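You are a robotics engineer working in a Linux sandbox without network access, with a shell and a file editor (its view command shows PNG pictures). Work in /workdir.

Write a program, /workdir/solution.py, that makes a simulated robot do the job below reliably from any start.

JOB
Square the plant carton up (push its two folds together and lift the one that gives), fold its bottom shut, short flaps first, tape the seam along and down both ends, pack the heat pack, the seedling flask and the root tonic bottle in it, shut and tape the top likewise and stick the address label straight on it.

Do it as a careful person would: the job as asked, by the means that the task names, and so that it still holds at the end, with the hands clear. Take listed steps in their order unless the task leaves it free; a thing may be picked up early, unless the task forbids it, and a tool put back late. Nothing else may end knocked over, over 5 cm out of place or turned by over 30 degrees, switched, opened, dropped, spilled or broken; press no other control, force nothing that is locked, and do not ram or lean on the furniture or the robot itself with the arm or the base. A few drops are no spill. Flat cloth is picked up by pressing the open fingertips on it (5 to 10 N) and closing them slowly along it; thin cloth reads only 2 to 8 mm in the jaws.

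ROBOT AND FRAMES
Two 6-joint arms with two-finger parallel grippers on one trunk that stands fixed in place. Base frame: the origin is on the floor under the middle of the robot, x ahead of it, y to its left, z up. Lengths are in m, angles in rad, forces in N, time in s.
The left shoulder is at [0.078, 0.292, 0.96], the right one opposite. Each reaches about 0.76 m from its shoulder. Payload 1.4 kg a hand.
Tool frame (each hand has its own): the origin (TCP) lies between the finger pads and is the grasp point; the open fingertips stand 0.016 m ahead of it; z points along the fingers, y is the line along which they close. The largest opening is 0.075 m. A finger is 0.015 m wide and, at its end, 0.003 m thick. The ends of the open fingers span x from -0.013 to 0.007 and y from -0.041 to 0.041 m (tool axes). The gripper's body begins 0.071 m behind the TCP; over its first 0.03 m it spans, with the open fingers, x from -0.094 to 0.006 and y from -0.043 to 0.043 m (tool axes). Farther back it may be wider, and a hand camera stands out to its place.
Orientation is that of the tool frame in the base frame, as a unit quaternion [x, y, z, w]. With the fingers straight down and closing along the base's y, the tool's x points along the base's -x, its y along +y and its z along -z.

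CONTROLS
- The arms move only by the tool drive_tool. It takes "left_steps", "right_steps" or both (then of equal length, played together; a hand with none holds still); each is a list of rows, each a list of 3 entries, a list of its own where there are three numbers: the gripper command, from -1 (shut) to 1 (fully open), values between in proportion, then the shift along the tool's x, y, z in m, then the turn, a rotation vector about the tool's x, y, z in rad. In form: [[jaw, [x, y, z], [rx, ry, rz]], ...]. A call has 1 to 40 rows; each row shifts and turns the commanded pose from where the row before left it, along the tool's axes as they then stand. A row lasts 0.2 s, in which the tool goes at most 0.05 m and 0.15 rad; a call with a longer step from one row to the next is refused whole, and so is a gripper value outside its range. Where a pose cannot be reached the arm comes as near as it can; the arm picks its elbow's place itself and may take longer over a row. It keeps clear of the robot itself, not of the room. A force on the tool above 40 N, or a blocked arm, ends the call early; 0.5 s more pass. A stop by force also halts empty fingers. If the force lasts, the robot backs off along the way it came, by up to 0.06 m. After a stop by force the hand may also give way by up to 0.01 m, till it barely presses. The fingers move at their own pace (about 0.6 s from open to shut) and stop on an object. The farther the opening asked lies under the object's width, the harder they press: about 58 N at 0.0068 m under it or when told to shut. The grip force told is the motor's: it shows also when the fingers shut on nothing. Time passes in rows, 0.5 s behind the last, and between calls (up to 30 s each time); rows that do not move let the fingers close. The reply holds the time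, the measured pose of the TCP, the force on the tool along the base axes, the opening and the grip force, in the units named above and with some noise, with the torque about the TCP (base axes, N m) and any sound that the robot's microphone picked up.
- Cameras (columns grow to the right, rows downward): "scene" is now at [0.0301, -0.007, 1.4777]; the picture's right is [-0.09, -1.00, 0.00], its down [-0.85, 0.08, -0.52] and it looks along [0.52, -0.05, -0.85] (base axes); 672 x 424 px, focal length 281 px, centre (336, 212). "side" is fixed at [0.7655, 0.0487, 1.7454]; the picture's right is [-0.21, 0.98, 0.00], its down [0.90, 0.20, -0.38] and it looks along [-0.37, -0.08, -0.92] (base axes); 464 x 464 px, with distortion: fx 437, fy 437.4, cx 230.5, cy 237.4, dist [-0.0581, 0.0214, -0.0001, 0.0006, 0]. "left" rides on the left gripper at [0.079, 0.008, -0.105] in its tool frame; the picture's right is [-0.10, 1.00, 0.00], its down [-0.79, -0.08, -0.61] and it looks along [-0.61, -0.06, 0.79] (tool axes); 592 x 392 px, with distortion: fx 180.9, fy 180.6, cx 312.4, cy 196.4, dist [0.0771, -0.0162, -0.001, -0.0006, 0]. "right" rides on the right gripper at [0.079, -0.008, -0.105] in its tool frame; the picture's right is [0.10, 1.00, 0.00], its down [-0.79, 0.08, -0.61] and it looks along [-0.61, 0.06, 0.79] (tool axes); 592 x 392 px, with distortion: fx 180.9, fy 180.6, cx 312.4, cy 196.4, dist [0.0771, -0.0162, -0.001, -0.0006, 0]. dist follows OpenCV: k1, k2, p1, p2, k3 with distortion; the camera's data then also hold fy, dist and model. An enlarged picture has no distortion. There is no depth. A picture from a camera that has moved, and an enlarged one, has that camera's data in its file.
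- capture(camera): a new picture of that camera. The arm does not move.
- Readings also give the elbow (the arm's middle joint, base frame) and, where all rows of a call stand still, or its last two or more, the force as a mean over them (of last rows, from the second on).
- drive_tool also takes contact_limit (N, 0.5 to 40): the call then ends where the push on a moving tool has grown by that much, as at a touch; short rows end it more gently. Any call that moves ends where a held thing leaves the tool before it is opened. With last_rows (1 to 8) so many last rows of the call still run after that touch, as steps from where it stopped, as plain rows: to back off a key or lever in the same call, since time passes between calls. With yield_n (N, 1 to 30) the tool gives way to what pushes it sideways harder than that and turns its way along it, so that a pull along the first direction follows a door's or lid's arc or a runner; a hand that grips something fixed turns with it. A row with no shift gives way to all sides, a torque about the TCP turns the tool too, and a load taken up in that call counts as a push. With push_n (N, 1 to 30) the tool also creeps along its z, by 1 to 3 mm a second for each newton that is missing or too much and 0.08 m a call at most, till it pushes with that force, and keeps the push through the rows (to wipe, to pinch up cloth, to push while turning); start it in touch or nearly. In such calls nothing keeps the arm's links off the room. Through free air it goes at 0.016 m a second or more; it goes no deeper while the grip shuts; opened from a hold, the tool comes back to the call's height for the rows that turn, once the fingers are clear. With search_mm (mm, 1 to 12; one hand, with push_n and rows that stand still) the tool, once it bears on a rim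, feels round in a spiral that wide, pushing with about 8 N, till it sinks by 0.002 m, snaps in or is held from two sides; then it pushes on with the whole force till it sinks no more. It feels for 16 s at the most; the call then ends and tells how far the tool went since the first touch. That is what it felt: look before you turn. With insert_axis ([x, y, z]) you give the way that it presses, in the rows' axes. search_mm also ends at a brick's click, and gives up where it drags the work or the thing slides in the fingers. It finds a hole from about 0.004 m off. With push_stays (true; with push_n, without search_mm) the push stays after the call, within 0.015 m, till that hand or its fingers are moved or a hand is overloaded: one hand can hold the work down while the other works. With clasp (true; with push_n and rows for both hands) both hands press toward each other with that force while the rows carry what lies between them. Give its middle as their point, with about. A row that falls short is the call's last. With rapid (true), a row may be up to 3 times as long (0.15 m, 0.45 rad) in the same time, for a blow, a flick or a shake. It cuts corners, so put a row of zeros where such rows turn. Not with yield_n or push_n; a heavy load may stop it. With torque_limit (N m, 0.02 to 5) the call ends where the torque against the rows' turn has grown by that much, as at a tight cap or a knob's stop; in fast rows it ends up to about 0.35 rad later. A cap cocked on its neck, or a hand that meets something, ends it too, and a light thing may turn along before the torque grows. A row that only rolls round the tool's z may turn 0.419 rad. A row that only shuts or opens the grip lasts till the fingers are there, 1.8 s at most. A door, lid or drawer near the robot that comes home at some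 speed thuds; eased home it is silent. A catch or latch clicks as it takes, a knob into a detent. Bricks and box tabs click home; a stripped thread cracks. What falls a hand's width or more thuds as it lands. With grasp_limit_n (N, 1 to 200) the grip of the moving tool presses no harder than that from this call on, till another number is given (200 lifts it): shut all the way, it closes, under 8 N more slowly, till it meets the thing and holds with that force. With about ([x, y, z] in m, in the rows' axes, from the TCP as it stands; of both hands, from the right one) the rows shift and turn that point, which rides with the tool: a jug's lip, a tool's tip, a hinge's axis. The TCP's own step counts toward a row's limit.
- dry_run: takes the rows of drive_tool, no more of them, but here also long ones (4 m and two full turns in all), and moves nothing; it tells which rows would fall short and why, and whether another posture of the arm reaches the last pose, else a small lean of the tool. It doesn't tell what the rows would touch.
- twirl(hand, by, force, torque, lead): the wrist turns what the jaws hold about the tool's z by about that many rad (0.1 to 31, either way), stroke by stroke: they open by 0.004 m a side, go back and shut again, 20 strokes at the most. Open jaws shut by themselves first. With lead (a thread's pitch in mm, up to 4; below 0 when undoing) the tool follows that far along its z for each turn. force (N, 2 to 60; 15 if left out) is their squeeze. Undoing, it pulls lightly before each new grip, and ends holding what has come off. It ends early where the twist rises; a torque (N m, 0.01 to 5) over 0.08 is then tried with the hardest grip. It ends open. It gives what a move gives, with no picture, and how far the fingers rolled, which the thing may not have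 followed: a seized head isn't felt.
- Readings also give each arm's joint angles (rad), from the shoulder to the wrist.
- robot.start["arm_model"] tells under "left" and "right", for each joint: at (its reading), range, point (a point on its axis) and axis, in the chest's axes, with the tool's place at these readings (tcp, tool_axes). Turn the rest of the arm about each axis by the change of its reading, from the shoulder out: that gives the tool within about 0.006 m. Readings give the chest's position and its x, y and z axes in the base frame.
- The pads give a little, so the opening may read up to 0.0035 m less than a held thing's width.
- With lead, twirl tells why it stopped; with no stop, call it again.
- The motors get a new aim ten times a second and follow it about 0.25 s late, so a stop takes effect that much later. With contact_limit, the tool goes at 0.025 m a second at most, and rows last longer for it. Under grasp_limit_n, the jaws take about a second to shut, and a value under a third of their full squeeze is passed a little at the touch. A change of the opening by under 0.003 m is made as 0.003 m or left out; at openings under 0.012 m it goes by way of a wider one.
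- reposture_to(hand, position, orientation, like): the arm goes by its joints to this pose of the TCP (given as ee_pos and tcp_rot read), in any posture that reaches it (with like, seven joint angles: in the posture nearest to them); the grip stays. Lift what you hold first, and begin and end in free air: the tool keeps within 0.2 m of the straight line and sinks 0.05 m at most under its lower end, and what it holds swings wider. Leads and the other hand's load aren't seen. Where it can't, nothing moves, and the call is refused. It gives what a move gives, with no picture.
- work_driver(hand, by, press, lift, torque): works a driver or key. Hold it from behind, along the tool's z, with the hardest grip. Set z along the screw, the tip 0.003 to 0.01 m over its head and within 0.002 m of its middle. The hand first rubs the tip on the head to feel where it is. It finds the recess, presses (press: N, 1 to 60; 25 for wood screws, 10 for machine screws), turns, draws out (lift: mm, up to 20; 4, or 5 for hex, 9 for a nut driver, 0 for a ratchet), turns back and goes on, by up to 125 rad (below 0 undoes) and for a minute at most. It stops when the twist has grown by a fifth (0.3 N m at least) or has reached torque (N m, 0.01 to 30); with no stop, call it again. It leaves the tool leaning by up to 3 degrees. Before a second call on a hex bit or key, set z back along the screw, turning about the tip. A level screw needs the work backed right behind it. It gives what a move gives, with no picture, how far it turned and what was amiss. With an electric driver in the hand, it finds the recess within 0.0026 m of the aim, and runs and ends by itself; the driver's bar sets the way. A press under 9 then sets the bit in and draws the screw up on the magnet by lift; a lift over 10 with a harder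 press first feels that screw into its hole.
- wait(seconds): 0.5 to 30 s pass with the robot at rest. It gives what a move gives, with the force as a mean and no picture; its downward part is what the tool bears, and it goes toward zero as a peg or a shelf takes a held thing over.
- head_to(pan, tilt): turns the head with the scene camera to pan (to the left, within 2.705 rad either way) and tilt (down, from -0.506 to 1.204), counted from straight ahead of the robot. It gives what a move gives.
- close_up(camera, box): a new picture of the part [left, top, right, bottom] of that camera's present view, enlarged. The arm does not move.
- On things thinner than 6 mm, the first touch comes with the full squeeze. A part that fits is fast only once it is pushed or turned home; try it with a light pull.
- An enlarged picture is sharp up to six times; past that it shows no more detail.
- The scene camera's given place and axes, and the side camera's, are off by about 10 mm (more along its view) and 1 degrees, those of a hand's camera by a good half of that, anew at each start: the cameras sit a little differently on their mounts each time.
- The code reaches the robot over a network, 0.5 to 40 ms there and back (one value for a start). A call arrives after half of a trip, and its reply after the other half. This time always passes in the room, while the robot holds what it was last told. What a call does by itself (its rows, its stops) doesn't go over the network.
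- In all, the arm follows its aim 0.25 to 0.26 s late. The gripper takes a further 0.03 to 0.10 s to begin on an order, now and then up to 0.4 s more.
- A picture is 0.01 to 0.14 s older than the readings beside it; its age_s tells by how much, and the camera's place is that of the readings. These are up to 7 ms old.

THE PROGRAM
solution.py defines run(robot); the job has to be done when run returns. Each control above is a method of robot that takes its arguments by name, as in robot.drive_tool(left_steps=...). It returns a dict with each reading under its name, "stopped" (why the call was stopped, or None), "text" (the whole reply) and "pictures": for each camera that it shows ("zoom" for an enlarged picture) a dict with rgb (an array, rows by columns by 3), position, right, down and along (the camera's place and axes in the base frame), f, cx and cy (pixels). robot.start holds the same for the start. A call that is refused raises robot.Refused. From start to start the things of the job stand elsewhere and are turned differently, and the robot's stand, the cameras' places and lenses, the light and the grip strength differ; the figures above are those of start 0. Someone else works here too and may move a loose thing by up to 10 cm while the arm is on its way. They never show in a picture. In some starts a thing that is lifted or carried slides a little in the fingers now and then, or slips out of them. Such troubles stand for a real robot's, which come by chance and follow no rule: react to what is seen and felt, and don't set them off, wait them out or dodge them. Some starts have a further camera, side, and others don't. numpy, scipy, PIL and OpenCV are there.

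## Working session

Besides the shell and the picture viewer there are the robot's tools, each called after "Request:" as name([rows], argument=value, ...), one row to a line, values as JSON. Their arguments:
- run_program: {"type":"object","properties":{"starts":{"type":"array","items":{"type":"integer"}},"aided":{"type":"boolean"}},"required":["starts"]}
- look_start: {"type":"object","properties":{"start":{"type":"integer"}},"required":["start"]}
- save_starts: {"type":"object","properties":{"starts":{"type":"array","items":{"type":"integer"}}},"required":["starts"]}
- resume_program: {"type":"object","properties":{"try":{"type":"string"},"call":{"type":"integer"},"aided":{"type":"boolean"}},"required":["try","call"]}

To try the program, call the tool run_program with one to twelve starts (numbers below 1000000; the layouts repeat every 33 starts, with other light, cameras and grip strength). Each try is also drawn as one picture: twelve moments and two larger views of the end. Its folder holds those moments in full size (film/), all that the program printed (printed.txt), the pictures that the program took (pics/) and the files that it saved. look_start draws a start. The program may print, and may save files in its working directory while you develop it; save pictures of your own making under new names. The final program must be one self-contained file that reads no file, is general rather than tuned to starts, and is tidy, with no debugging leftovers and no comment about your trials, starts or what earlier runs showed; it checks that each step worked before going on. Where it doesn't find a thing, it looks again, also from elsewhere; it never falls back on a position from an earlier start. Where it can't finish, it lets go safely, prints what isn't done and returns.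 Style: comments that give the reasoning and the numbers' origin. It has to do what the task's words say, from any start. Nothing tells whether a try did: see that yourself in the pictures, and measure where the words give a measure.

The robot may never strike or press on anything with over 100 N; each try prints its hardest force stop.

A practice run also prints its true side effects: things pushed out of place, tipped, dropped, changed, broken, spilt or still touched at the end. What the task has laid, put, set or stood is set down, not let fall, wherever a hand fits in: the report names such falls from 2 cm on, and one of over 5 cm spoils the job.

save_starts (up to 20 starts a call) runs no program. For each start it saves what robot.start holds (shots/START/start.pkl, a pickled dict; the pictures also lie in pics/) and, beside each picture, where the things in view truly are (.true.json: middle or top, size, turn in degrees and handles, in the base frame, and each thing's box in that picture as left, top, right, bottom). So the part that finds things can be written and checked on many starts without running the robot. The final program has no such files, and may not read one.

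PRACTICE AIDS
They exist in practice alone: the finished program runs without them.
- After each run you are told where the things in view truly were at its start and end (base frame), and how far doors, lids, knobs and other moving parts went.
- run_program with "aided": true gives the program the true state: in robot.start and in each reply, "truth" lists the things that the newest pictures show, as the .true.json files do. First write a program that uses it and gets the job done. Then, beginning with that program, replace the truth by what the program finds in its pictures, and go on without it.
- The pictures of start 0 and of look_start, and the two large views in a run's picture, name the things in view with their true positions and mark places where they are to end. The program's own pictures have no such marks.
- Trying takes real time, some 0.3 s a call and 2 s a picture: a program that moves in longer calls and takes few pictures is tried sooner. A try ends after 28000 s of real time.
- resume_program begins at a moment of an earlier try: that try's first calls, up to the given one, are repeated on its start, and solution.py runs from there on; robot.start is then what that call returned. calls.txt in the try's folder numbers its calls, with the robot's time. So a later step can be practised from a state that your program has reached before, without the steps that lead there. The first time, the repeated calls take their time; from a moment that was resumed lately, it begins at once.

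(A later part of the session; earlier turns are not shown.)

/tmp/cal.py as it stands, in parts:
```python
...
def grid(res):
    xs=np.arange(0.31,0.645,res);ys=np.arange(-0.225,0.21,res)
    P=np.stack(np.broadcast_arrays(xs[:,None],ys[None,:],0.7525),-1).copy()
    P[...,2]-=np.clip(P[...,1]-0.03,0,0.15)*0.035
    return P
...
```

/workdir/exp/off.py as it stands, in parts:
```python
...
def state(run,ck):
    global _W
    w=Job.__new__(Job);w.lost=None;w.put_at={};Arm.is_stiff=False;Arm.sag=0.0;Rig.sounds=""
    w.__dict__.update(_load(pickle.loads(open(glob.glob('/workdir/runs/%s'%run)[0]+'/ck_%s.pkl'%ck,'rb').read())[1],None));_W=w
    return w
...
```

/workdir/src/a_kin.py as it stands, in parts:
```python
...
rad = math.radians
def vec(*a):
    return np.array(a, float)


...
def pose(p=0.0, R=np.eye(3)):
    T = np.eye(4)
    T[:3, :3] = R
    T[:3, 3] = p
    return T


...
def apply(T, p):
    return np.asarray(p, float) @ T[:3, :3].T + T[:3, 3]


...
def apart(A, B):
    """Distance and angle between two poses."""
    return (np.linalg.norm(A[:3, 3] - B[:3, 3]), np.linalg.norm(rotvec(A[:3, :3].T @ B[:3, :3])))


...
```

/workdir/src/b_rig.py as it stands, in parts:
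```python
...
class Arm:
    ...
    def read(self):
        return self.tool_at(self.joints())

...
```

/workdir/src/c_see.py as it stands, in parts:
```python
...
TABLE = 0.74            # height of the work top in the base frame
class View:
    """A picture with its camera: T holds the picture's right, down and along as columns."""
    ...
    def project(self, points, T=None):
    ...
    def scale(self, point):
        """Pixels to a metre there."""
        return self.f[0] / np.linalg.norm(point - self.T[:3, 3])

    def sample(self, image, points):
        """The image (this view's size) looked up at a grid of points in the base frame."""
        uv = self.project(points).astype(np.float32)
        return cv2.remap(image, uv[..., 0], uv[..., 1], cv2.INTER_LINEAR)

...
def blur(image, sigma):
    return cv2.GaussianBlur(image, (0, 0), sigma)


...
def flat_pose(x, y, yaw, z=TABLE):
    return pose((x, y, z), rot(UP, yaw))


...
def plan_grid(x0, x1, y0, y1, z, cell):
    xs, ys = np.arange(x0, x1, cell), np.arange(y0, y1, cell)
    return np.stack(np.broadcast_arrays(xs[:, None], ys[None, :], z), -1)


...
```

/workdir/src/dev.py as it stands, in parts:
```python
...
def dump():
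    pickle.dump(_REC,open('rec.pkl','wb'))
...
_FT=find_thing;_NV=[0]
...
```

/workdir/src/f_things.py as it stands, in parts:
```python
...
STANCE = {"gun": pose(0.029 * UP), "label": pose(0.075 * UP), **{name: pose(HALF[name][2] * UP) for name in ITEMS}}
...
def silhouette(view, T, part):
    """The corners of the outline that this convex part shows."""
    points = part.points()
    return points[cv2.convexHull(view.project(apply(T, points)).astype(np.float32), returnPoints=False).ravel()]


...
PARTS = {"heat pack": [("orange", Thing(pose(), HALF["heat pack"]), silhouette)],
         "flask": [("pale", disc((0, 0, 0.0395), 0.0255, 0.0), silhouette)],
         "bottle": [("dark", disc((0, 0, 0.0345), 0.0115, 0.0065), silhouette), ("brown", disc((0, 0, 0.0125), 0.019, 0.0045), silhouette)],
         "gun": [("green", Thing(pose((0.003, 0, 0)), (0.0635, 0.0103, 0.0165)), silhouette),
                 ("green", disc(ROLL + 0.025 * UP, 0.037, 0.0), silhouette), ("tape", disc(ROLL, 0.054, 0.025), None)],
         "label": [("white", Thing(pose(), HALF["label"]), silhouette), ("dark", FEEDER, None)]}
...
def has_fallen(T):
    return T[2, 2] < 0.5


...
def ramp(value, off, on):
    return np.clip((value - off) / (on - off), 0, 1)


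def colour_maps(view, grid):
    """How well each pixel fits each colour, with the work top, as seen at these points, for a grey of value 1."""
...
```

```bash
cd /workdir && cat src/l_pack.py
```

```text
# -------------------------------------------------------------------- packing
# Hand and camera together are 0.2 m long, and the carton 0.22 m. To reach its floor with the heat pack, the hand
# goes in lengthwise. Flask and bottle are tall enough for the camera to stay outside, over a long flap; they stand
# at mid-length, where the short flaps pass them by as they are creased.

ITEM_GRIP = 12          # N
PACKING_HEADING = rad(-37)      # of the carton's length: straight away from the left shoulder


def item_grip(name, slope, back, depth):
    """In the item's frame: the fingertips this far back from its middle and under its top."""
    return tip_pose(vec(-back, 0, HALF[name][2] - depth), pointing(0, rad(slope), math.pi), TIP_MIDDLE)


def width_at(name, grip):
    """The item's width in this grip: the bottle is narrower at its cap."""
    return 0.023 if name == "bottle" and grip is PACKING[name][0] else 2 * HALF[name][1]


def side_grip(slope, roll):
    """For a fallen flask or bottle: astride its middle, the fingers leaning toward its foot by slope."""
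    return tip_pose(vec(0.009, 0, -0.004), pointing(0, rad(slope), rad(roll)), TIP_MIDDLE)


def pushed(I, spot, d):
    """Where the heat pack comes to lie when this spot of it is pushed along d; its corners, 0.05 m out, take the friction."""
    for _ in range(8):
        lever = np.cross(UP, I[:3, :3] @ spot)
        turn = lever @ d / 8 / (0.05 ** 2 + lever @ lever)
        I = pose(I[:3, 3] + d / 8 - turn * lever, rot(UP, turn) @ I[:3, :3])
    return I


# For each item: the grip, and the item's place in a frame on the carton's floor.
PACKING = {"heat pack": (item_grip("heat pack", 72, 0.025, 0.015), pose((0.058, -0.02, 0.018), rot(EX, rad(-8)))),
           "flask": (item_grip("flask", 93, 0, 0.016), pose((-0.002, 0.038, 0.040), rot(UP, rad(-90)))),
           "bottle": (item_grip("bottle", 90, 0, 0.013), pose((-0.014, -0.04, 0.043), rot(UP, rad(90))))}


class Packing(Taping):
    """The left hand puts the items in from above; those that stand too far off for that are fetched nearer first."""

    def floor(self):
        return shifted(level_frame(self.carton, 1), (TABLE + BOARD - self.carton.T[2, 3]) * UP)

    def room_at(self, arm, T, *skip):
        """The room at T and on the way up from it. The fingers alone may come close to the table."""
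        if arm.margin(T) < 0.04:
            return -1.0
        body = self.balls(arm, T)[len(self.held[arm.hand]) + FINGER_BALLS:]
        return min((body[:, 2] - body[:, 3]).min() - TABLE,
                   *(self.gap(arm, P, ("table", "arm", *skip), MAX_OPENING) for P in (T, self.above(arm, T, 0.03), self.above(arm, T, 0.06))))

    def above(self, arm, T, height):
        return lean_in(arm, shifted(T, height * UP))

    def plan_take(self, name, grips, skews=(0,)):
        """The room, the tool's pose and the grip for taking this item; of equal ones, the first grip."""
        arm, I, best = self.rig.left, self.things[name].T, (-1.0, None, None)
        turns = np.arange(0, 360, 12) if self.things[name].is_round else np.add.outer(skews, (0, 180)).ravel()
        for grip in grips:
            for turn in np.radians(turns):
                T = I @ pose(R=rot(UP, turn)) @ grip
                P = lean_in(arm, T)
                tilt = apart(P, T)[1]
                if tilt < rad(7):
                    best = max(best, (min(self.room_at(arm, P), 0.008) + 0.001 * min(arm.margin(P), 0.5) - 0.01 * tilt, P, grip), key=lambda b: b[0])
            if best[0] > 0.008:
                break
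        return best

    def take(self, name, T, grip):
        arm, held = self.rig.left, inv(self.places[name]) @ T
        arm.jaw, arm.push_at = jaw_for(width_at(name, grip) + 0.02) if has_fallen(self.places[name]) else OPEN, TIP_MIDDLE
        height = 0.16 if name == "flask" else 0.08      # in the hand's shadow its cap is as grey as the table
        T = self.reach_for(name, arm, lambda: (self.above(arm, self.places[name] @ held, height), self.places[name] @ held))
        arm.move(self.above(arm, T, 0.03))
        self.close_in(arm, name, T)
        self.pick_up(arm, name, grip, width_at(name, grip), ITEM_GRIP)
        self.held["left"] = placed_balls(inv(grip), shape_of(name, pose()).shell())
        arm.move(self.above(arm, T, 0.03), self.above(arm, T, 0.06), step=0.015)

    def set_down(self, name, I, grip, height, shove=np.zeros(3)):
        """Lower the item from this height to its place I, shove it on, let go of it with little play, and rise again.

        If the hand is held up on its way down, it tries a little to the item's side that faces the robot.
        """
        arm = self.rig.left
        for aside in (0, 0.008, 0.008):
            I = shifted(I, -aside * unit(vec(I[0, 3] - BASE_X, I[1, 3] - BASE_Y, 0)))
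            way = [lean_in(arm, shifted(I @ grip, h * UP), I[:3, 3] + h * UP) for h in np.linspace(height, 0, 7)]
            self.travel(arm, way[0])
            arm.move(way[1])
            arm.settle(0.002)
            if DEBUG: DEBUG("over")
            arm.move(*way[2:], step=0.012)
            note("down", name, arm.read()[:3, 3] - arm.aim[:3, 3])
            if arm.read()[2, 3] - arm.aim[2, 3] < 0.013:
                break
            arm.move(*way[-2::-1], step=0.02)
        else:
            raise Mishap("the %s does not get down to its place" % name)
        arm.settle(0.002, 2)
        arm.move_by(shove - 0.002 * UP, step=0.004)
        if DEBUG: DEBUG("in")
        if arm.opening() < 0.01:
            raise Mishap("the %s has slipped from the jaws" % name)
        self.laid(arm, I)
        if has_fallen(I):
            self.put(name, I)
        arm.grip(jaw_for(arm.opening() + 0.011))
        if arm.is_squeezing():
            arm.grip(jaw_for(arm.opening() + 0.008))
        arm.move(*way[-2::-1], step=0.02)

    def free_spot(self, name, grip, stored, stances):
        """The room and the item's pose at a spot far to the left, where this grip can set it down in one of these stances.

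        It must be possible to take it again from there, and those that are stored too.
        """
        arm, best = self.rig.left, (-1.0, None, -1.0)
        others = [t for other, t in self.things.items() if other != name]
        hands = [self.balls(arm, self.plan_take(other, [PACKING[other][0]])[1], MAX_OPENING) for other in stored]
        middles = [np.array([(*t.T[:3, 3], t.half[1] + 0.005)]) for t in others if t.is_round]
        for y in self.bench_edge - np.arange(0.035, 0.2, 0.02):
            for x, stance in product(np.arange(self.table_edge + 0.04, 0.6, 0.02), stances):
                F, worth = flat_pose(x, y, math.atan2(y - BASE_Y, x - BASE_X)), 0.1 * y - 0.02 * abs(x - (0.55 if name == "heat pack" else 0.3))
                I, item = F @ stance, shape_of(name, F @ stance)
                again = I @ side_grip(45, 0) if has_fallen(I) else F @ STANCE[name] @ PACKING[name][0]
                room = min(0.015, arm.margin(again) / 8 + 0.005, arm.margin(I @ grip) / 8)
                if room > 0 and room + worth > best[0]:
                    room = min(room, clearance(item.shell(), others) - 0.005, *map(item.gap, hands + middles))
                if room > -0.01 and room + worth > best[0]:
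                    room = min(room, *(self.room_at(arm, lean_in(arm, T), name) for T in (I @ grip, again)))
                    best = max(best, (room + worth, I, room), key=lambda b: b[0])
        note("spot", name, best[1] is not None and best[1][:2, 3], best[2])
        return best[2], best[1]

    def plan_fetch(self, name):
        """The room, the tool's pose, the grip, and the stances in which the item may be set down."""
        if has_fallen(self.places[name]):
            return (-1.0,) if name == "heat pack" else self.plan_righting(name)
        grips = [item_grip(name, slope, back, depth) for slope in (70, 60, 50, 42, 35, 28) for back, depth in
                 (((0, 0.03), (0, 0.042)) if self.things[name].is_round else ((0.02, 0.016), (0, 0.016), (-0.02, 0.016)))]
        return (*self.plan_take(name, grips, (0, -12, 12)), [STANCE[name]])

    def plan_righting(self, name):
        """Fingers that come from its lid's side can stand it up. If it lies wrong for that, it is first turned round.

        To reach one that lies crosswise and far off, the hand leans round its axis.
        """
        upright = [pose(R=rot(UP, a)) @ STANCE[name] for a in np.radians((0, 40, -40, 65, -65, 90, -90))]
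        round_about = [pose(R=rot(UP, a)) @ FALLEN[name] for a in np.radians((180, 150, -150, 120, -120))]
        best = (-1.0,)
        for lean, (slopes, stances) in product(np.radians((0, 12, -12, 24, -24, 34, -34, 44, -44)),
                                               (((45, 35, 55, 28), upright), ((0, 20, -20, -40, -55), round_about))):
            for grip in (side_grip(slope, roll) for slope in slopes for roll in (0, 180)):
                T = self.places[name] @ pose(R=rot(UP, lean)) @ grip
                if (room := self.room_at(self.rig.left, T)) > max(best[0], 0):
                    best = max(best, (min(room, self.free_spot(name, grip, [], stances)[0]), T, grip, stances), key=lambda b: b[0])
                if best[0] > 0.005:
                    return best
        return best

    def pushing_pose(self, point, d):
        """An arm, and the pose from which its shut fingertips can push this point of the heat pack along d."""
        item, fingers = self.things["heat pack"], hand_balls(0.0)
        for arm in self.rig.arms:
            bearing = math.atan2(point[1] - SIDE[arm.hand] * BASE_Y, point[0] - BASE_X)
            for slope, roll in ((s, r) for s in (60, 50, 42, 36, 31, 27) for r in (180, 135, -135, 105, -105)):
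                T = tip_pose(point - 0.003 * UP, pointing(bearing, rad(slope), rad(roll)))
                back = next((b for b in np.arange(0.01, 0.06, 0.004) if item.gap(placed_balls(shifted(T, -b * unit(d)), fingers)) > 0.005), 1.0)
                T, stroke = shifted(T, -back * unit(d)), d + 0.008 * unit(d)
                way = [shifted(T, s) for s in (0.03 * UP, *np.linspace(0 * d, stroke, 4))]
                skips = [("arm", "heat pack")] * 2 + [("arm", "heat pack", "carton")] * 3      # the flat carton is pushed along
                if min(map(arm.margin, way)) > 0.06 and min(self.gap(arm, P, skip, 0.0) for P, skip in zip(way, skips)) > 0.004:
                    return arm, T, stroke
        return None

    def heat_pack_strokes(self):
        """The spots on it and the strokes that would help, the best first."""
        I, (a, b, c) = self.places["heat pack"], HALF["heat pack"]
        others = [t for name, t in self.things.items() if name not in ("heat pack", "carton")]
        if has_fallen(I):       # from standing on its edge it tips over at a push high up
            return sorted(((vec(u, 0.02 * I[2, 1], s * c), -0.03 * s * I[:3, 2]) for s in (-1, 1) for u in (0, -0.02, 0.02)),
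                          key=lambda stroke: -min(0.03, clearance(shape_of("heat pack", shifted(I, 1.5 * stroke[1])).shell(), others)))

        def cost(I):
            x, y = I[:2, 3] - (BASE_X, BASE_Y)
            crowded = max(0, 0.035 - clearance(shape_of("heat pack", I).shell(), others))
            return math.hypot(x, y) + 0.1 * math.sin(yaw_of(I) - math.atan2(y, x)) ** 2 + 3 * crowded

        spots = [(vec(u, s * b, 0), -s * EY) for s in (-1, 1) for u in (-0.034, -0.024, -0.012, 0, 0.012, 0.024, 0.034)]
        spots += [(vec(s * a, u, 0), -s * EX) for s in (-1, 1) for u in (-0.016, 0, 0.016)]
        strokes = [(spot, length * I[:3, :3] @ rot(UP, rad(slant)) @ inward)
                   for spot, inward in spots for slant in (-35, 0, 35) for length in (0.03, 0.05, 0.07)]
        gains = [cost(I) - cost(pushed(I, *stroke)) for stroke in strokes]
        # Near a corner the fingertips often slip off, so such a stroke counts half.
        ranked = sorted(zip(gains, strokes), key=lambda s: -s[0] * (0.5 if np.linalg.norm(s[1][0]) > math.hypot(0.03, b) else 1))
        return [stroke for gain, stroke in ranked if gain > 0.005]

    def nudge_heat_pack(self):
        """Where it lies too far off and crosswise for the jaws, push it nearer and round. Returns whether there was a way."""
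        I = self.places["heat pack"]
        for spot, d in self.heat_pack_strokes():
            if plan := self.pushing_pose(apply(I, spot), d):
                break
        else:
            return False
        arm, T, stroke = plan
        note("nudge", arm.hand, I[:2, 3], math.degrees(yaw_of(I)), spot, d, math.degrees(yaw_of(pushed(I, spot, d))))
        arm.jaw, arm.push_at, held = SHUT, TIP_MIDDLE, inv(I) @ T
        T = self.reach_for("heat pack", arm, lambda: (self.above(arm, self.places["heat pack"] @ held, 0.07), self.places["heat pack"] @ held))
        arm.move(shifted(T, 0.025 * UP))
        arm.settle(0.002)
        arm.move(T, step=0.008)
        arm.settle(0.002, 2)
        if DEBUG: DEBUG("nudge")
        arm.move_by(stroke, step=0.006, push=0.5 * unit(d))
        if DEBUG: DEBUG("nudged")
        self.put("heat pack", pushed(self.places["heat pack"], spot, d))
        arm.move(self.above(arm, shifted(arm.aim, -0.006 * unit(d)), 0.04), step=0.012)
        return True

    def in_the_way(self, edge):
        """The items that do not stand to the left of edge, or not so that the packing grip can take them.

        One that stands where it was just put has the best place that there is.
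        """
        return [name for name in ITEMS if name in self.places and
                (has_fallen(self.places[name]) or apart(self.places[name], self.put_at.get(name, pose()))[0] > 0.02 and
                 (self.things[name].points()[:, 1].min() < edge or self.plan_take(name, [PACKING[name][0]])[0] < 0.004))]

    def clear_table(self, edge):
        for _ in range(16):
            plans = {name: self.plan_fetch(name) for name in self.in_the_way(edge)}
            stored = [name for name in ITEMS if name in self.places and name not in plans]
            if not plans:
                return True
            name = max(plans, key=lambda name: round(plans[name][0], 3) + 0.001 * self.places[name][1, 3])
            note("fetch", name, plans[name][0])
            if plans[name][0] > 0.002:
                _, T, grip, stances = plans[name]
                I = self.free_spot(name, grip, stored, stances)[1]
                if I is None:
                    break
                self.take(name, T, grip)
                self.set_down(name, I, grip, 0.06)
                self.put_at[name] = self.places[name]
            elif not ("heat pack" in plans and self.nudge_heat_pack()):
                break
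            self.look_round()
        return False

    def pack(self, name):
        grip, place = PACKING[name]
        self.bring_carton(PACKING_SPOT, PACKING_HEADING, 0.025, rad(10))
        self.open_short_flaps()
        self.put_at.clear()
        self.clear_table(0.0)
        room, T, _ = self.plan_take(name, [grip])
        if room < -0.004 or has_fallen(self.places[name]):
            raise Mishap("the hand finds no room at the %s" % name)
        self.take(name, T, grip)
        shove = 0.014 * (name == "heat pack") * self.floor()[:3, 0]       # against the far wall, to leave the bottle room
        self.set_down(name, self.floor() @ place, grip, 0.21, shove)
```

```bash
cd /workdir && cat src/g_look.py && ./mont 3 500 runs/173_start329/s_170_nudged.png runs/173_start329/s_203_mishap.png runs/173_start329/s_245_step2.png
```

```text
# ------------------------------------------------------- keeping track of things

FOUND = {**dict.fromkeys(PARTS, SEEN), "flask": 0.8, "label": 0.8}      # at a new place: the white leaflet passes for these by 0.7
STRAY = 0.12            # a loose thing may have been moved by 0.1 m


class Looking(Room):
    """Where the loose things are. They are looked for again before each step, and from the hand before each grip."""

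    def put(self, name, T):
        self.places[name], self.things[name] = T, shape_of(name, T)
        if name == "label":
            self.things["feeder"] = Thing(T @ FEEDER.T, FEEDER.half)

    def lifted(self, name):
        del self.places[name], self.things[name]

    def close_in(self, arm, name, T):
        """The last stretch to the grip at T: after one more look, and without leaning on anything."""
        arm.settle(0.002)
        seen, share = self.look_near(name, self.places[name], arm.hand)
        note("last look", name, share, apart(seen, self.places[name])[0])
        if share > FOUND[name] and apart(seen, self.places[name])[0] > (0.03 if has_fallen(seen) else 0.015):
            self.put(name, seen)
            raise Mishap("the %s has been moved" % name)
        arm.move(T, step=0.012)
        note("close in", arm.read()[:3, 3] - T[:3, 3])
        if (T - arm.read())[:3, 3] @ T[:3, 2] > 0.009:
            raise Mishap("the fingers have met something on their way to the %s" % name)
        arm.settle()

    def pick_up(self, arm, name, grip, width, force):
        """Shut the jaws, which stand round the thing with this grip, and see that they meet its width."""
        opening = arm.grip(SHUT, force)
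        note("pick", name, opening, width)
        if not -0.006 < opening - width < 0.005:
            raise Mishap("the jaws missed the %s" % name)
        arm.load, self.taken = name, (arm.aim @ inv(grip), grip)
        self.lifted(name)

    def has_lost(self, arm):
        """Either the robot has just told so, or the jaws show it by shutting."""
        return "held thing" in (self.rig.reply["stopped"] or "") or self.rig.call("wait", seconds=1)[arm.hand + "_opening"] < 0.006

    def laid(self, arm, T):
        """What the hand held now lies at T, or under it. An item in the carton is packed, and needs no more watching."""
        name, arm.load, arm.weight, self.held[arm.hand] = arm.load, None, 0.0, np.zeros((0, 4))
        if name == "gun" or not self.is_over_carton(T):
            self.put(name, flat_pose(*T[:2, 3], yaw_of(T)) @ STANCE[name])

    def is_over_carton(self, T):
        return self.things["carton"].gap(np.array([(*T[:2, 3], TABLE + 0.05, 0)])) < 0

    def find_lost(self, name, T):
        """What slipped from the jaws over the carton may yet have bounced off it."""
        if name not in self.places:
            found, share = self.look_near(name, flat_pose(*T[:2, 3], 0) @ STANCE[name])
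            if share > 0.75 and not self.is_over_carton(found):
                self.put(name, found)

    def set_table(self, edge, bench):
        """The leaflet's foot stands 0.42 m behind the table's edge, and it leans back by 36 degrees.

        The bench's own work lies from 0.165 m behind that edge and 0.08 m to the left of the table on.
        """
        self.table_edge, self.bench_edge = edge, bench
        self.things["shirts"] = Thing(pose((edge + 0.365, bench + 0.33, TABLE + 0.02)), (0.2, 0.25, 0.02))
        self.things["leaflet"] = Thing(pose((edge + 0.415, bench - 0.46, TABLE), rot(EY, rad(36))) @ pose((0.002, 0, 0.165)),
                                       (0.002, 0.26, 0.165))

    def look_near(self, name, T, camera="scene"):
        """The thing's likeliest place near T, and the share of its outline that shows there."""
        if camera == "scene":
            view = self.eyes.close(np.vstack([corners(pose(T[:3, 3]), (STRAY, STRAY)), shape_of(name, T).points()]))
        else:
            view = self.eyes.look(camera)
        return find_thing(view, name, np.repeat(T[:2, 3], 2) + STRAY * vec(-1, 1, -1, 1), has_fallen(T))

    def see_thing(self, name, camera="scene"):
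        """Look for it near where it was. Returns how far it has moved, or None if it is not to be seen."""
        old = self.places[name]
        T, share = self.look_near(name, old, camera)
        moved = apart(old, T)[0]
        note("see", name, camera, T[:2, 3], math.degrees(yaw_of(T)), "share %.2f moved %.4f" % (share, moved))
        if share < (SEEN if moved < 0.02 else FOUND[name]):
            return None
        if name == "heat pack" and T[:3, 0] @ old[:3, 0] < 0:
            T = T @ pose(R=rot(UP, math.pi))
        self.put(name, T)
        return moved

    def search(self, name):
        """Look for it all over the table: from the head, with a closer look at each find, and failing that from each hand."""
        x0, x1, finds = self.table_edge - 0.15 * (name == "gun"), self.table_edge + 0.44, []
        for y in (-0.25, 0.1, 0.45):
            view = self.eyes.close(corners(flat_pose((x0 + x1) / 2, y, 0), ((x1 - x0) / 2 + 0.03, 0.26), 0.0, 0.08), margin=0)
            T, share = find_thing(view, name, (x0, x1, y - 0.21, y + 0.21))
            finds.append(self.look_near(name, T) if share > 0.45 else (T, share))
        for arm, y in ((self.rig.left, 0.35), (self.rig.left, 0.1), (self.rig.right, -0.2)):
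            if max(share for _, share in finds) > FOUND[name] + 0.07:
                break
            self.travel(arm, pose((0.48, y, 1.08), pointing(0, rad(55), math.pi)))
            finds.append(find_thing(self.eyes.look(arm.hand), name, (x0, x1, y - 0.25, y + 0.25)))
            self.park(arm)
        T, share = max(finds, key=lambda find: find[1])
        note("search", name, T[:2, 3], [round(float(share), 2) for _, share in finds])
        if share < FOUND[name]:
            raise Mishap("the %s is not to be seen" % name)
        self.put(name, T)

    def survey(self):
        """A thing that does not show now is hidden, and is taken to be where it was last seen.

        The head sees the bench too much from the side; what lies there is left to the hand's camera.
        """
        for name, T in list(self.places.items()):
            if T[1, 3] < self.bench_edge:
                self.see_thing(name)

    def see_from_afar(self, name, arm):
        """For a thing that does not show from near, as in the hand's own shadow."""
        if name != "gun" and self.see_thing(name) is not None:
            return
        self.travel(arm, lean_in(arm, shifted(arm.aim, 0.1 * UP)))
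        if self.see_thing(name, arm.hand) is None:
            self.park(arm)
            if self.see_thing(name) is None:
                self.search(name)

    def reach_for(self, name, arm, plan):
        """Bring the hand near the thing and look from there. plan() gives the pose to look from and the pose to grip in.

        Returns the latter, corrected by what was seen.
        """
        for _ in range(5):
            near, T = plan()
            before = self.places[name]
            self.travel(arm, near)
            arm.settle(0.003, 2)
            if self.see_thing(name, arm.hand) is None:
                self.see_from_afar(name, arm)
            if self.things[name].is_round and not (has_fallen(before) or has_fallen(self.places[name])):
                self.put(name, pose(self.places[name][:3, 3], before[:3, :3]))
            d, a = apart(before, self.places[name])
            if d < 0.012 and a < rad(8):
                if apart(arm.aim, near)[0] > 0.01:
                    self.travel(arm, near)
                return self.places[name] @ inv(before) @ T
            if d > 0.03 or has_fallen(before) != has_fallen(self.places[name]):
                raise Mishap("the %s has been moved" % name)
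        raise Mishap("the %s is not to be seen from the hand" % name)
```

View /tmp/a.png

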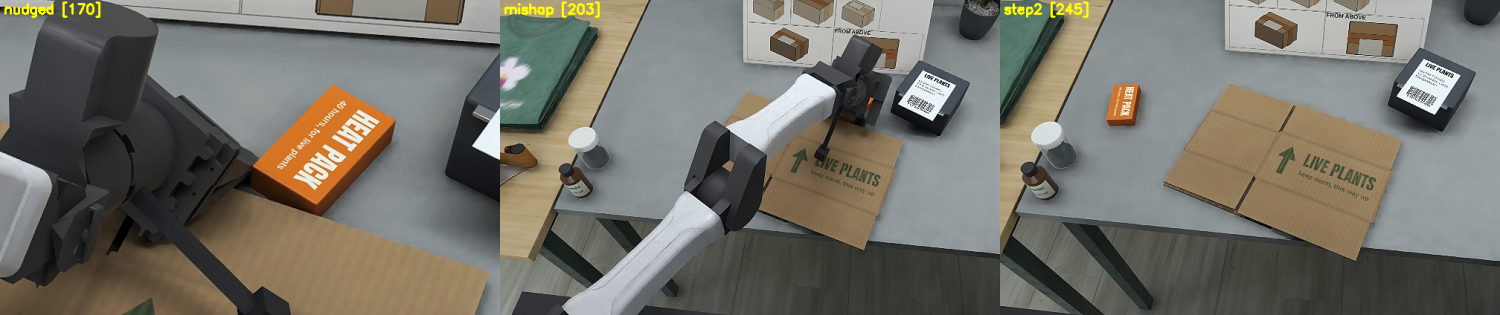

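```bash
cd /workdir && cat src/f_things.py | sed -n 1,171p; ls runs/173_start329/v_1[789]*heat* runs/173_start329/v_2[01]*heat*; cat exp/off.py
```

```text
# ------------------------------------------------------------ the other things
# Each is known by a few parts of one colour, given in its own frame; sizes and colours were measured in
# enlarged pictures. The gun's frame lies in its handle: x toward the roller, y toward the side of the roll.

HALF = {"heat pack": (0.045, 0.025, 0.011), "flask": (0.0265, 0.0265, 0.0395), "bottle": (0.019, 0.019, 0.041),
        "label": (0.057, 0.038, 0.0005)}
ITEMS = ("flask", "bottle", "heat pack")
SEEN = 0.6              # the share of a thing's outline that must show
ROLL = vec(0.130, 0.027, 0)
FEEDER = Thing(pose((0.026, 0, -0.0375)), (0.059, 0.06, 0.0375))        # in the label's frame, whose -x end overhangs
# Each thing's frame over a level one on the work top: as it should stand, and as an item lies that has fallen over.
STANCE = {"gun": pose(0.029 * UP), "label": pose(0.075 * UP), **{name: pose(HALF[name][2] * UP) for name in ITEMS}}
FALLEN = {name: pose(HALF[name][1] * UP, rot(EX if name == "heat pack" else EY, math.pi / 2)) for name in ITEMS}


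def disc(middle, radius, half_height):
    return Thing(pose(middle), (radius, radius, half_height), True)


def silhouette(view, T, part):
    """The corners of the outline that this convex part shows."""
    points = part.points()
    return points[cv2.convexHull(view.project(apply(T, points)).astype(np.float32), returnPoints=False).ravel()]


def band(view, T, part):
    """The outline of what shows of a cylinder's side."""
    facing = math.atan2(*apply(inv(T @ part.T), view.T[:3, 3] + 0.2 * UP)[1::-1])
    return apply(part.T, np.array([(math.cos(a), math.sin(a), z) for z in (1, -1) for a in facing + z * np.linspace(-1, 1, 7)]) * part.half)


# (colour, shape, its outline if that is sharp enough to measure by)
PARTS = {"heat pack": [("orange", Thing(pose(), HALF["heat pack"]), silhouette)],
         "flask": [("pale", disc((0, 0, 0.0395), 0.0255, 0.0), silhouette)],
         "bottle": [("dark", disc((0, 0, 0.0345), 0.0115, 0.0065), silhouette), ("brown", disc((0, 0, 0.0125), 0.019, 0.0045), silhouette)],
         "gun": [("green", Thing(pose((0.003, 0, 0)), (0.0635, 0.0103, 0.0165)), silhouette),
                 ("green", disc(ROLL + 0.025 * UP, 0.037, 0.0), silhouette), ("tape", disc(ROLL, 0.054, 0.025), None)],
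         "label": [("white", Thing(pose(), HALF["label"]), silhouette), ("dark", FEEDER, None)]}
LID = disc((0, 0, 0.0335), 0.0255, 0.006)
# The parts of a fallen item; the least score and share by which it stands out from the other things; and the lead that
# its share needs over a standing one's, which looks much the same from above.
FALLEN_PARTS = {"heat pack": (PARTS["heat pack"], 0.6, 0.7, 0.1),
                "flask": ([("pale", LID, band), ("leaf", disc((0, 0, -0.004), 0.014, 0.012), None)], 1.08, 0.42, -0.18),
                "bottle": ([PARTS["bottle"][0], ("brown", PARTS["bottle"][1][1], None),
                            ("labelled", disc((0, 0, -0.01), 0.019, 0.031), silhouette)], 1.45, 0.45, 0.07)}
YAWS = {"heat pack": np.arange(0, 180, 7.5), "flask": [0], "bottle": [0], "gun": np.arange(-75, 76, 3), "label": np.arange(-75, 76, 5)}


def has_fallen(T):
    return T[2, 2] < 0.5


def shape_of(name, T):
    """A box or cylinder round the whole thing."""
    if name == "gun":
        return Thing(T @ pose((0.0945, 0.018, 0)), (0.154, 0.063, 0.029))
    return Thing(T, HALF[name], name in ("flask", "bottle"))


def ramp(value, off, on):
    return np.clip((value - off) / (on - off), 0, 1)


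def colour_maps(view, grid):
    """How well each pixel fits each colour, with the work top, as seen at these points, for a grey of value 1."""
    rgb = blur(view.rgb.astype(np.float32), 0.7) + 1
    seen = view.sample(rgb, grid).reshape(-1, 3)
    seen = seen[seen.min(1) > 0.72 * seen.max(1) + 0.5]
    if len(seen) < 30:
        seen = rgb.reshape(-1, 3)
    rgb = rgb / np.median(seen[seen[:, 1] >= 0.55 * np.percentile(seen[:, 1], 70)], 0)
    h, s, v = cv2.split(cv2.cvtColor(rgb, cv2.COLOR_RGB2HSV))
    stroke = np.ones((int(0.003 * view.scale(grid.mean((0, 1)))) * 2 + 1,) * 2)       # as wide as print, which is wiped out
    white = cv2.morphologyEx(ramp(rgb.min(2), 0.95, 1.35), cv2.MORPH_CLOSE, stroke)
    brown = ramp(h, 34, 27) * ramp(s * v, 0.07, 0.14) * ramp(v, 0.95, 0.7)
    return {"white": white, "brown": brown, "labelled": np.maximum(white, brown),
            "orange": ramp(h, 29.5, 26.5) * ramp(s, 0.5, 0.7) * ramp(v, 0.35, 0.5),
            "pale": np.log(np.clip(rgb.min(2), 0.7, 2.5)) * 2,
            "dark": ramp(v, 0.8, 0.55) * ramp(s * v, 0.16, 0.08),
            "green": ramp(np.abs(h - 140), 45, 25) * ramp(s, 0.1, 0.22),
            "leaf": 2 * ramp(np.abs(h - 112), 32, 22) * ramp(s, 0.035, 0.08) * ramp(v, 1.1, 0.95),     # sparse, so they count twice
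            "tape": ramp(np.abs(h - 29), 12, 7) * ramp(s, 0.5, 0.6)}


def likely_places(view, maps, parts, stance, region, yaws, count):
    """Places (x, y, turn) at which the parts show their colours and the 9 mm round them do not, the best first."""
    cell, shapes = 0.003, [apply(stance, part.points()) for _, part, _ in parts]
    n = math.ceil(max(np.linalg.norm(p[:, :2], axis=1).max() + np.ptp(p[:, 2]) / 3 for p in shapes) / cell) + 3
    grid = plan_grid(*(np.asarray(region) + n * cell * vec(-1, 1, -1, 1)), TABLE, cell)
    middle, scores = grid.mean((0, 1)), np.zeros((len(yaws), len(grid) - 2 * n, grid.shape[1] - 2 * n), np.float32)
    sight = (middle - view.T[:3, 3]) / (TABLE - view.T[2, 3])
    for (colour, part, outline), points in zip(parts, shapes):
        height = points[:, 2].mean()
        plan = view.sample(maps[colour], grid + height * UP)
        for score, yaw in zip(scores, yaws):
            T = flat_pose(*middle[:2], yaw) @ stance
            ring = apply(T, (outline or silhouette)(view, T, part)) - middle
            ring -= np.outer(ring[:, 2] - height, sight)       # as it appears on the part's own level, drawn three times as fine
            inside = cv2.fillPoly(np.zeros((6 * n + 3,) * 2), [np.rint(3 * (ring[:, 1::-1] / cell + n) + 1).astype(np.int32)], 1)
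            rim = cv2.dilate(inside, cv2.getStructuringElement(cv2.MORPH_ELLIPSE, (19, 19))) - inside
            kernel = 9 * cv2.resize(inside / inside.sum() - rim / rim.sum(), (2 * n + 1,) * 2, interpolation=cv2.INTER_AREA)
            score += cv2.filter2D(plan, -1, kernel)[n:-n, n:-n]
    best, score, grid, places = scores.argmax(0), scores.max(0), grid[n:-n, n:-n, :2], []
    for _ in range(count):
        at = np.unravel_index(np.argmax(score), score.shape)
        places.append((vec(*grid[at], yaws[best[at]]), score[at]))
        score[np.linalg.norm(grid - grid[at], axis=2) < 0.012] = -9
    return places


def fit_parts(view, maps, parts, placed, spread):
    """Adjust x, with this spread, until the parts at placed(x) fit the picture.

    Returns the pose and the share of the outline that the picture bears out.
    """
    x = np.zeros(len(spread))
    for reach in (0.006, 0.003, 0.0015):
        T, seen = placed(x), []
        scale = view.scale(T[:3, 3])
        for colour, part, outline in parts:
            if outline:
                ring = outline(view, T, part)
                points, tangents, inward = along_edges([(a, b, unit(part.T[:3, 3] - (a + b) / 2)) for a, b in zip(ring, np.roll(ring, 1, 0))
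                                                        if np.linalg.norm(a - b) > 0.002], 0.003)
                ok, found, normal = find_edges(view, blur(maps[colour], 0.7), apply(T, points), tangents @ T[:3, :3].T,
                                               inward @ T[:3, :3].T, max(1.5, reach * scale), 0.2)
                seen.append((points, found, normal, ok))
        points, found, normal, ok = map(np.concatenate, zip(*seen))
        x = robust_fit(lambda x: np.sum((view.project(apply(placed(x), points)) - found) * normal, 1)[ok],
                       x, spread, scale=max(0.5, reach * scale / 3))
    return placed(x), ok.mean()


def find_thing(view, name, region, is_down=False):
    """The pose of this thing within the region (x from, to, y from, to), and the share of its outline seen.

    For an item that is known to have fallen over, less proof of that is asked.
    """
    maps = colour_maps(view, plan_grid(*(np.asarray(region) + vec(-1, 1, -1, 1) * 0.03), TABLE, 0.005))

    def fit(parts, stance, place):
        # A hand sees the label at a grazing angle, where an error in its own height would count twice: let the size tell the range.
        rise = 0.01 if name == "label" and np.linalg.norm(view.T[:3, 3] - (*place[:2], TABLE)) < 0.35 else 1e-5
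        return fit_parts(view, maps, parts, lambda x: shifted(flat_pose(*(place + x[:3])), x[3] * UP) @ stance, (0.01, 0.01, 0.15, rise))

    places = likely_places(view, maps, PARTS[name], STANCE[name], region, np.radians(YAWS[name]), 3)
    if name == "label":         # the feeder's shadow can pass for the feeder
        places += likely_places(view, maps, PARTS[name][:1], STANCE[name], region, np.radians(YAWS[name]), 1)
    looks = [PARTS[name]] + [[("pale", LID, silhouette)]] * (name == "flask")      # in some lights the lid's side is as bright as its top
    fits = [max((fit(parts, STANCE[name], place) for parts in looks), key=lambda fit: fit[1]) for place, _ in places]
    best = max(fits, key=lambda fit: fit[1] + 0.1 * (fit is fits[0]))
    if name in FALLEN and best[1] < 0.8:
        parts, least_score, least_share, lead = FALLEN_PARTS[name]
        (place, score), = likely_places(view, maps, parts, FALLEN[name], region, np.radians(np.arange(0, 360, 10)), 1)
        T, share = fit(parts, FALLEN[name], place)
        note("fallen?", name, T[:2, 3], "score %.2f share %.2f" % (score, share))
        if min(score / least_score, share / least_share) > (0.7 if is_down else 1) and share > best[1] + lead:
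            return T, 0.9
    return best


def find_table(view):
    """The x of the work top's front edge, where the dark floor ends, and the y at which the wooden bench adjoins it."""
    rgb, grid = np.log(blur(view.rgb.astype(np.float32), 0.7) + 2), plan_grid(0.20, 0.46, -0.5, 0.25, TABLE, 0.004)
    light = view.sample(rgb[..., 2], grid)
    edge = grid[1 + np.argmax(np.median(light[2:] - light[:-2], 1)), 0, 0]
    grid = plan_grid(edge - 0.08, edge + 0.6, 0.25, 0.72, TABLE, 0.004)
    wood = view.sample(rgb[..., 0] - rgb[..., 2], grid)
    return edge, grid[0, 3 + np.argmax(np.median(wood[:, 6:] - wood[:, :-6], 0)), 1]
runs/173_start329/v_180_heat.pkl
runs/173_start329/v_184_heat.pkl
runs/173_start329/v_185_heat.pkl
runs/173_start329/v_187_heat.pkl
runs/173_start329/v_192_heat.pkl
runs/173_start329/v_195_heat.pkl
runs/173_start329/v_201_heat.pkl
runs/173_start329/v_215_heat.pkl
runs/173_start329/v_217_heat.pkl
import glob,sys
s=''.join(open(f).read() for f in sorted(glob.glob('/workdir/src/[a-y]_*.py')))+open('/workdir/src/dev.py').read().replace("_LOG=open('log.txt','w')","_LOG=sys.stdout")
exec(s)
def state(run,ck):
    global _W
    w=Job.__new__(Job);w.lost=None;w.put_at={};Arm.is_stiff=False;Arm.sag=0.0;Rig.sounds=""
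    w.__dict__.update(_load(pickle.loads(open(glob.glob('/workdir/runs/%s'%run)[0]+'/ck_%s.pkl'%ck,'rb').read())[1],None));_W=w
    return w
import os,json
def view_at(run,n,w):
    """The zoom of call n of a whole run, placed with w's calibration."""
    d='/workdir/runs/'+run;rec=pickle.load(open(d+'/rec.pkl','rb'))
    z=[r for r in rec if 'zoom' in r['pics']];k=[r['n'] for r in z].index(n)
    f=sorted(glob.glob(d+'/pics/*_zoom.png'),key=lambda f:int(os.path.basename(f).split('_')[0]))[k]
    return w.eyes.placed('scene',dict(z[k]['pics']['zoom'],rgb=cv2.imread(f)[:,:,::-1].copy()))
```

```bash
cd /workdir && grep -n "v_%\|v_{" src/dev.py | head; cat > /tmp/t1.py <<'E'
exec(open('/workdir/exp/off.py').read())
w=state('173_start329',1)
ims=[]
for n in (180,195,215):
    o=pickle.load(open('/workdir/runs/173_start329/v_%d_heat.pkl'%n,'rb'))
    print(type(o), [type(a) for a in o] if isinstance(o,(tuple,list)) else o.keys())
    break
E
python3 /tmp/t1.py; grep -n -A12 "def find_thing\|_ft" src/dev.py | head -40
```

```text
59:        pickle.dump((view.__dict__,name,region,r,_W.places.get(name),t),open('v_%03d_%s.pkl'%(ncall(),name[:4]),'wb'))
<class 'tuple'> [<class 'dict'>, <class 'str'>, <class 'numpy.ndarray'>, <class 'tuple'>, <class 'numpy.ndarray'>, <class 'dict'>]
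55:def find_thing(view,name,region,is_down=False):
56-    r=_FT(view,name,region,is_down)
57-    if (r[1]<0.75 or view.f[0]<200 or has_fallen(r[0])) and _NV[0]<40:
58-        _NV[0]+=1;t=truth(_W.rig) if aided(_W) else {}
59-        pickle.dump((view.__dict__,name,region,r,_W.places.get(name),t),open('v_%03d_%s.pkl'%(ncall(),name[:4]),'wb'))
60-    return r
61-class W: pass
62-import io
63-class _P(pickle.Pickler):
64-    def persistent_id(self,o):
65-        if o is _W.rig.robot: return 'robot'
66-        if isinstance(o,type) and globals().get(o.__name__) is o and o.__name__ in _OWN: return 'c:'+o.__name__
67-        if isinstance(o,np.ndarray) and o.ndim==3 and o.dtype==np.uint8: return 'img'
```

```bash
cd /workdir && cat > /tmp/t1.py <<'E'
exec(open('/workdir/exp/off.py').read())
w=state('173_start329',1)
ims=[]
for n in (180,195,215):
    d,name,region,r,old,t=pickle.load(open('/workdir/runs/173_start329/v_%d_heat.pkl'%n,'rb'))
    v=View.__new__(View);v.__dict__.update(d)
    maps=colour_maps(v, plan_grid(*(np.asarray(region) + vec(-1, 1, -1, 1) * 0.03), TABLE, 0.005))
    c=v.project(r[0][None,:3,3])[0].astype(int);k=4
    x0,y0=c[0]-55,c[1]-45
    def crop(im): return cv2.resize(im[y0:y0+90,x0:x0+110],None,fx=k,fy=k,interpolation=cv2.INTER_CUBIC)
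    a=crop(v.rgb[:,:,::-1].copy());b=crop(cv2.cvtColor((maps['orange']*255).astype(np.uint8),cv2.COLOR_GRAY2BGR))
    for T,col in ((r[0],(0,255,0)),(flat_pose(0.6506,-0.0447,rad(148.8))@STANCE[name],(255,0,0))):
        p=(v.project(apply(T,silhouette(v,T,PARTS[name][0][1])))-(x0,y0)+0.5)*k
        cv2.polylines(a,[p.astype(np.int32)],True,col,1)
    ims.append(np.vstack([a,b]))
cv2.imwrite('/tmp/a.png',np.hstack(ims))
E
python3 /tmp/t1.py
```

```text
(no output)
```

View /tmp/a.png

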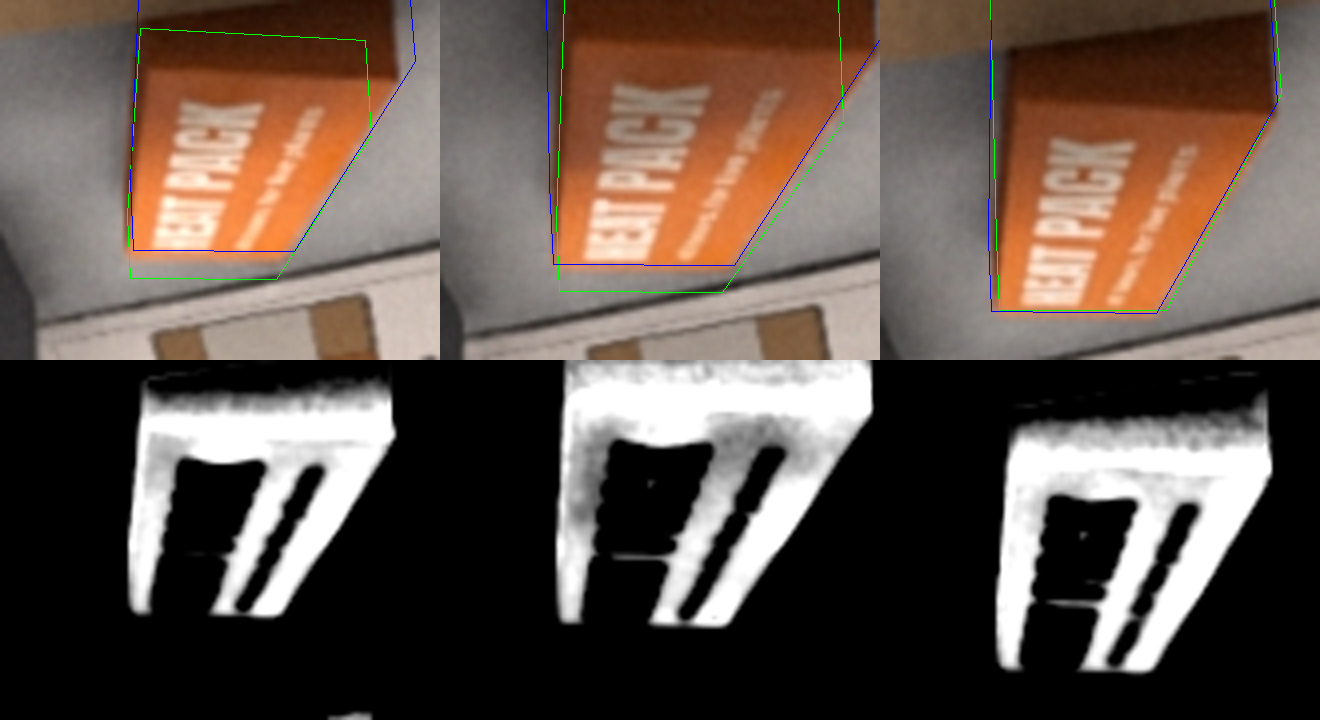

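```bash
cd /workdir && ls runs/1[3-7]*/v_*_heat.pkl | wc -l && cat > /tmp/t2.py <<'E'
import sys
exec(open('/workdir/exp/off.py').read())
note=lambda *a:None
CM=colour_maps
def cm2(view,grid,mm,lo):
    m=CM(view,grid)
    rgb = blur(view.rgb.astype(np.float32), 0.7) + 1
    seen = view.sample(rgb, grid).reshape(-1, 3)
    seen = seen[seen.min(1) > 0.72 * seen.max(1) + 0.5]
    if len(seen) < 30: seen = rgb.reshape(-1, 3)
    rgb = rgb / np.median(seen[seen[:, 1] >= 0.55 * np.percentile(seen[:, 1], 70)], 0)
    h, s, v = cv2.split(cv2.cvtColor(rgb, cv2.COLOR_RGB2HSV))
    o=ramp(h, 29.5, 26.5) * ramp(s, 0.5, 0.7) * ramp(v, *lo)
    k=int(mm * view.scale(grid.mean((0, 1)))) * 2 + 1
    m['orange']=cv2.morphologyEx(o,cv2.MORPH_CLOSE,np.ones((k,k))) if mm else o
    return m
fs=sorted(glob.glob('/workdir/runs/1[3-7]*/v_*_heat.pkl'))
rng=np.random.default_rng(0);fs=[f for f in fs if '173_start329' in f]+list(rng.choice(fs,110,replace=False))
V={'old':(0,(0.35,0.5)),'c':(0.01,(0.35,0.5)),'cd':(0.01,(0.2,0.33)),'d':(0,(0.2,0.33))}
R={k:[] for k in V};F=[]
for f in fs:
    d,name,region,r,old,t=pickle.load(open(f,'rb'))
    if old is None: continue
    v=View.__new__(View);v.__dict__.update(d)
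    F.append(f)
    for k,a in V.items():
        colour_maps=lambda view,grid:cm2(view,grid,*a)
        T,s=_FT(v,name,region)
        R[k].append((*T[:2,3],apart(pose(T[:3,3]),pose(old[:3,3]))[0],s,has_fallen(T)))
pickle.dump((F,R),open('/tmp/r2.pkl','wb'))
for k in V:
    a=np.array(R[k]);print(k,'moved med %.4f p90 %.4f'%(np.median(a[:,2]),np.percentile(a[:,2],90)),'n>12mm',(a[:,2]>0.012).sum(),'share med %.2f p10 %.2f'%(np.median(a[:,3]),np.percentile(a[:,3],10)),'fallen',a[:,4].sum())
for i,f in enumerate(F):
    if '173_start329' in f or max(np.hypot(*(np.array(R[k][i][:2])-R['old'][i][:2])) for k in V)>0.004:
        print(f[14:],*('| %.3f %.3f s%.2f'%(R[k][i][0],R[k][i][1],R[k][i][3]) for k in V))
E
time python3 /tmp/t2.py
```

```text
625
old moved med 0.0024 p90 0.0087 n>12mm 6 share med 0.65 p10 0.45 fallen 0.0
c moved med 0.0022 p90 0.0066 n>12mm 3 share med 0.69 p10 0.46 fallen 0.0
cd moved med 0.0021 p90 0.0102 n>12mm 6 share med 0.70 p10 0.46 fallen 0.0
d moved med 0.0025 p90 0.0098 n>12mm 3 share med 0.68 p10 0.45 fallen 0.0
173_start329/v_143_heat.pkl | 0.689 -0.022 s0.58 | 0.691 -0.021 s0.69 | 0.691 -0.021 s0.69 | 0.691 -0.021 s0.71
173_start329/v_163_heat.pkl | 0.678 -0.041 s0.92 | 0.678 -0.041 s0.88 | 0.678 -0.041 s0.88 | 0.678 -0.041 s0.92
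173_start329/v_180_heat.pkl | 0.672 -0.057 s0.73 | 0.652 -0.047 s0.72 | 0.660 -0.050 s0.87 | 0.660 -0.050 s0.81
173_start329/v_184_heat.pkl | 0.669 -0.053 s0.51 | 0.669 -0.053 s0.49 | 0.660 -0.048 s0.46 | 0.665 -0.050 s0.43
173_start329/v_185_heat.pkl | 0.660 -0.051 s0.53 | 0.660 -0.051 s0.53 | 0.654 -0.045 s0.52 | 0.654 -0.045 s0.52
173_start329/v_187_heat.pkl | 0.674 -0.061 s0.14 | 0.674 -0.061 s0.14 | 0.674 -0.061 s0.14 | 0.674 -0.061 s0.14
173_start329/v_192_heat.pkl | 0.667 -0.054 s0.64 | 0.654 -0.048 s0.76 | 0.659 -0.050 s0.87 | 0.660 -0.050 s0.79
173_start329/v_195_heat.pkl | 0.670 -0.054 s0.60 | 0.670 -0.054 s0.60 | 0.659 -0.047 s0.70 | 0.660 -0.048 s0.58
173_start329/v_201_heat.pkl | 0.702 -0.042 s0.25 | 0.701 -0.044 s0.32 | 0.685 -0.040 s0.30 | 0.682 -0.042 s0.26
173_start329/v_215_heat.pkl | 0.650 -0.043 s0.61 | 0.650 -0.043 s0.68 | 0.658 -0.046 s0.76 | 0.658 -0.046 s0.75
173_start329/v_217_heat.pkl | 0.681 -0.063 s0.57 | 0.645 -0.046 s0.64 | 0.665 -0.052 s0.53 | 0.663 -0.051 s0.49
173_start329/v_593_heat.pkl | 0.592 0.397 s0.82 | 0.592 0.397 s0.82 | 0.592 0.397 s0.82 | 0.592 0.397 s0.82
173_start329/v_595_heat.pkl | 0.590 0.401 s0.49 | 0.590 0.401 s0.49 | 0.590 0.401 s0.49 | 0.590 0.401 s0.49
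136_start232/v_176_heat.pkl | 0.540 0.365 s0.63 | 0.540 0.365 s0.67 | 0.540 0.365 s0.68 | 0.545 0.366 s0.68
148_start263/v_192_heat.pkl | 0.658 -0.044 s0.62 | 0.657 -0.043 s0.65 | 0.667 -0.047 s0.70 | 0.672 -0.050 s0.71
148_start263/v_187_heat.pkl | 0.674 -0.053 s0.56 | 0.674 -0.053 s0.54 | 0.665 -0.046 s0.67 | 0.672 -0.052 s0.53
136_start231/v_120_heat.pkl | 0.636 0.236 s0.52 | 0.636 0.236 s0.52 | 0.635 0.235 s0.52 | 0.633 0.240 s0.53
165_start301/v_153_heat.pkl | 0.687 0.186 s0.36 | 0.687 0.181 s0.52 | 0.687 0.181 s0.52 | 0.687 0.186 s0.36
136_start232/v_295_heat.pkl | 0.540 0.365 s0.63 | 0.540 0.365 s0.67 | 0.540 0.365 s0.69 | 0.545 0.366 s0.68
136_start232/v_435_heat.pkl | 0.540 0.365 s0.66 | 0.540 0.365 s0.67 | 0.540 0.365 s0.70 | 0.545 0.366 s0.68
163_start296/v_194_heat.pkl | 0.674 -0.054 s0.42 | 0.671 -0.061 s0.82 | 0.667 -0.058 s0.88 | 0.667 -0.058 s0.60
173_start329/v_192_heat.pkl | 0.667 -0.054 s0.64 | 0.654 -0.048 s0.76 | 0.659 -0.050 s0.87 | 0.660 -0.050 s0.79
real	1m26.382s
user	1m23.279s
sys	0m1.812s
```

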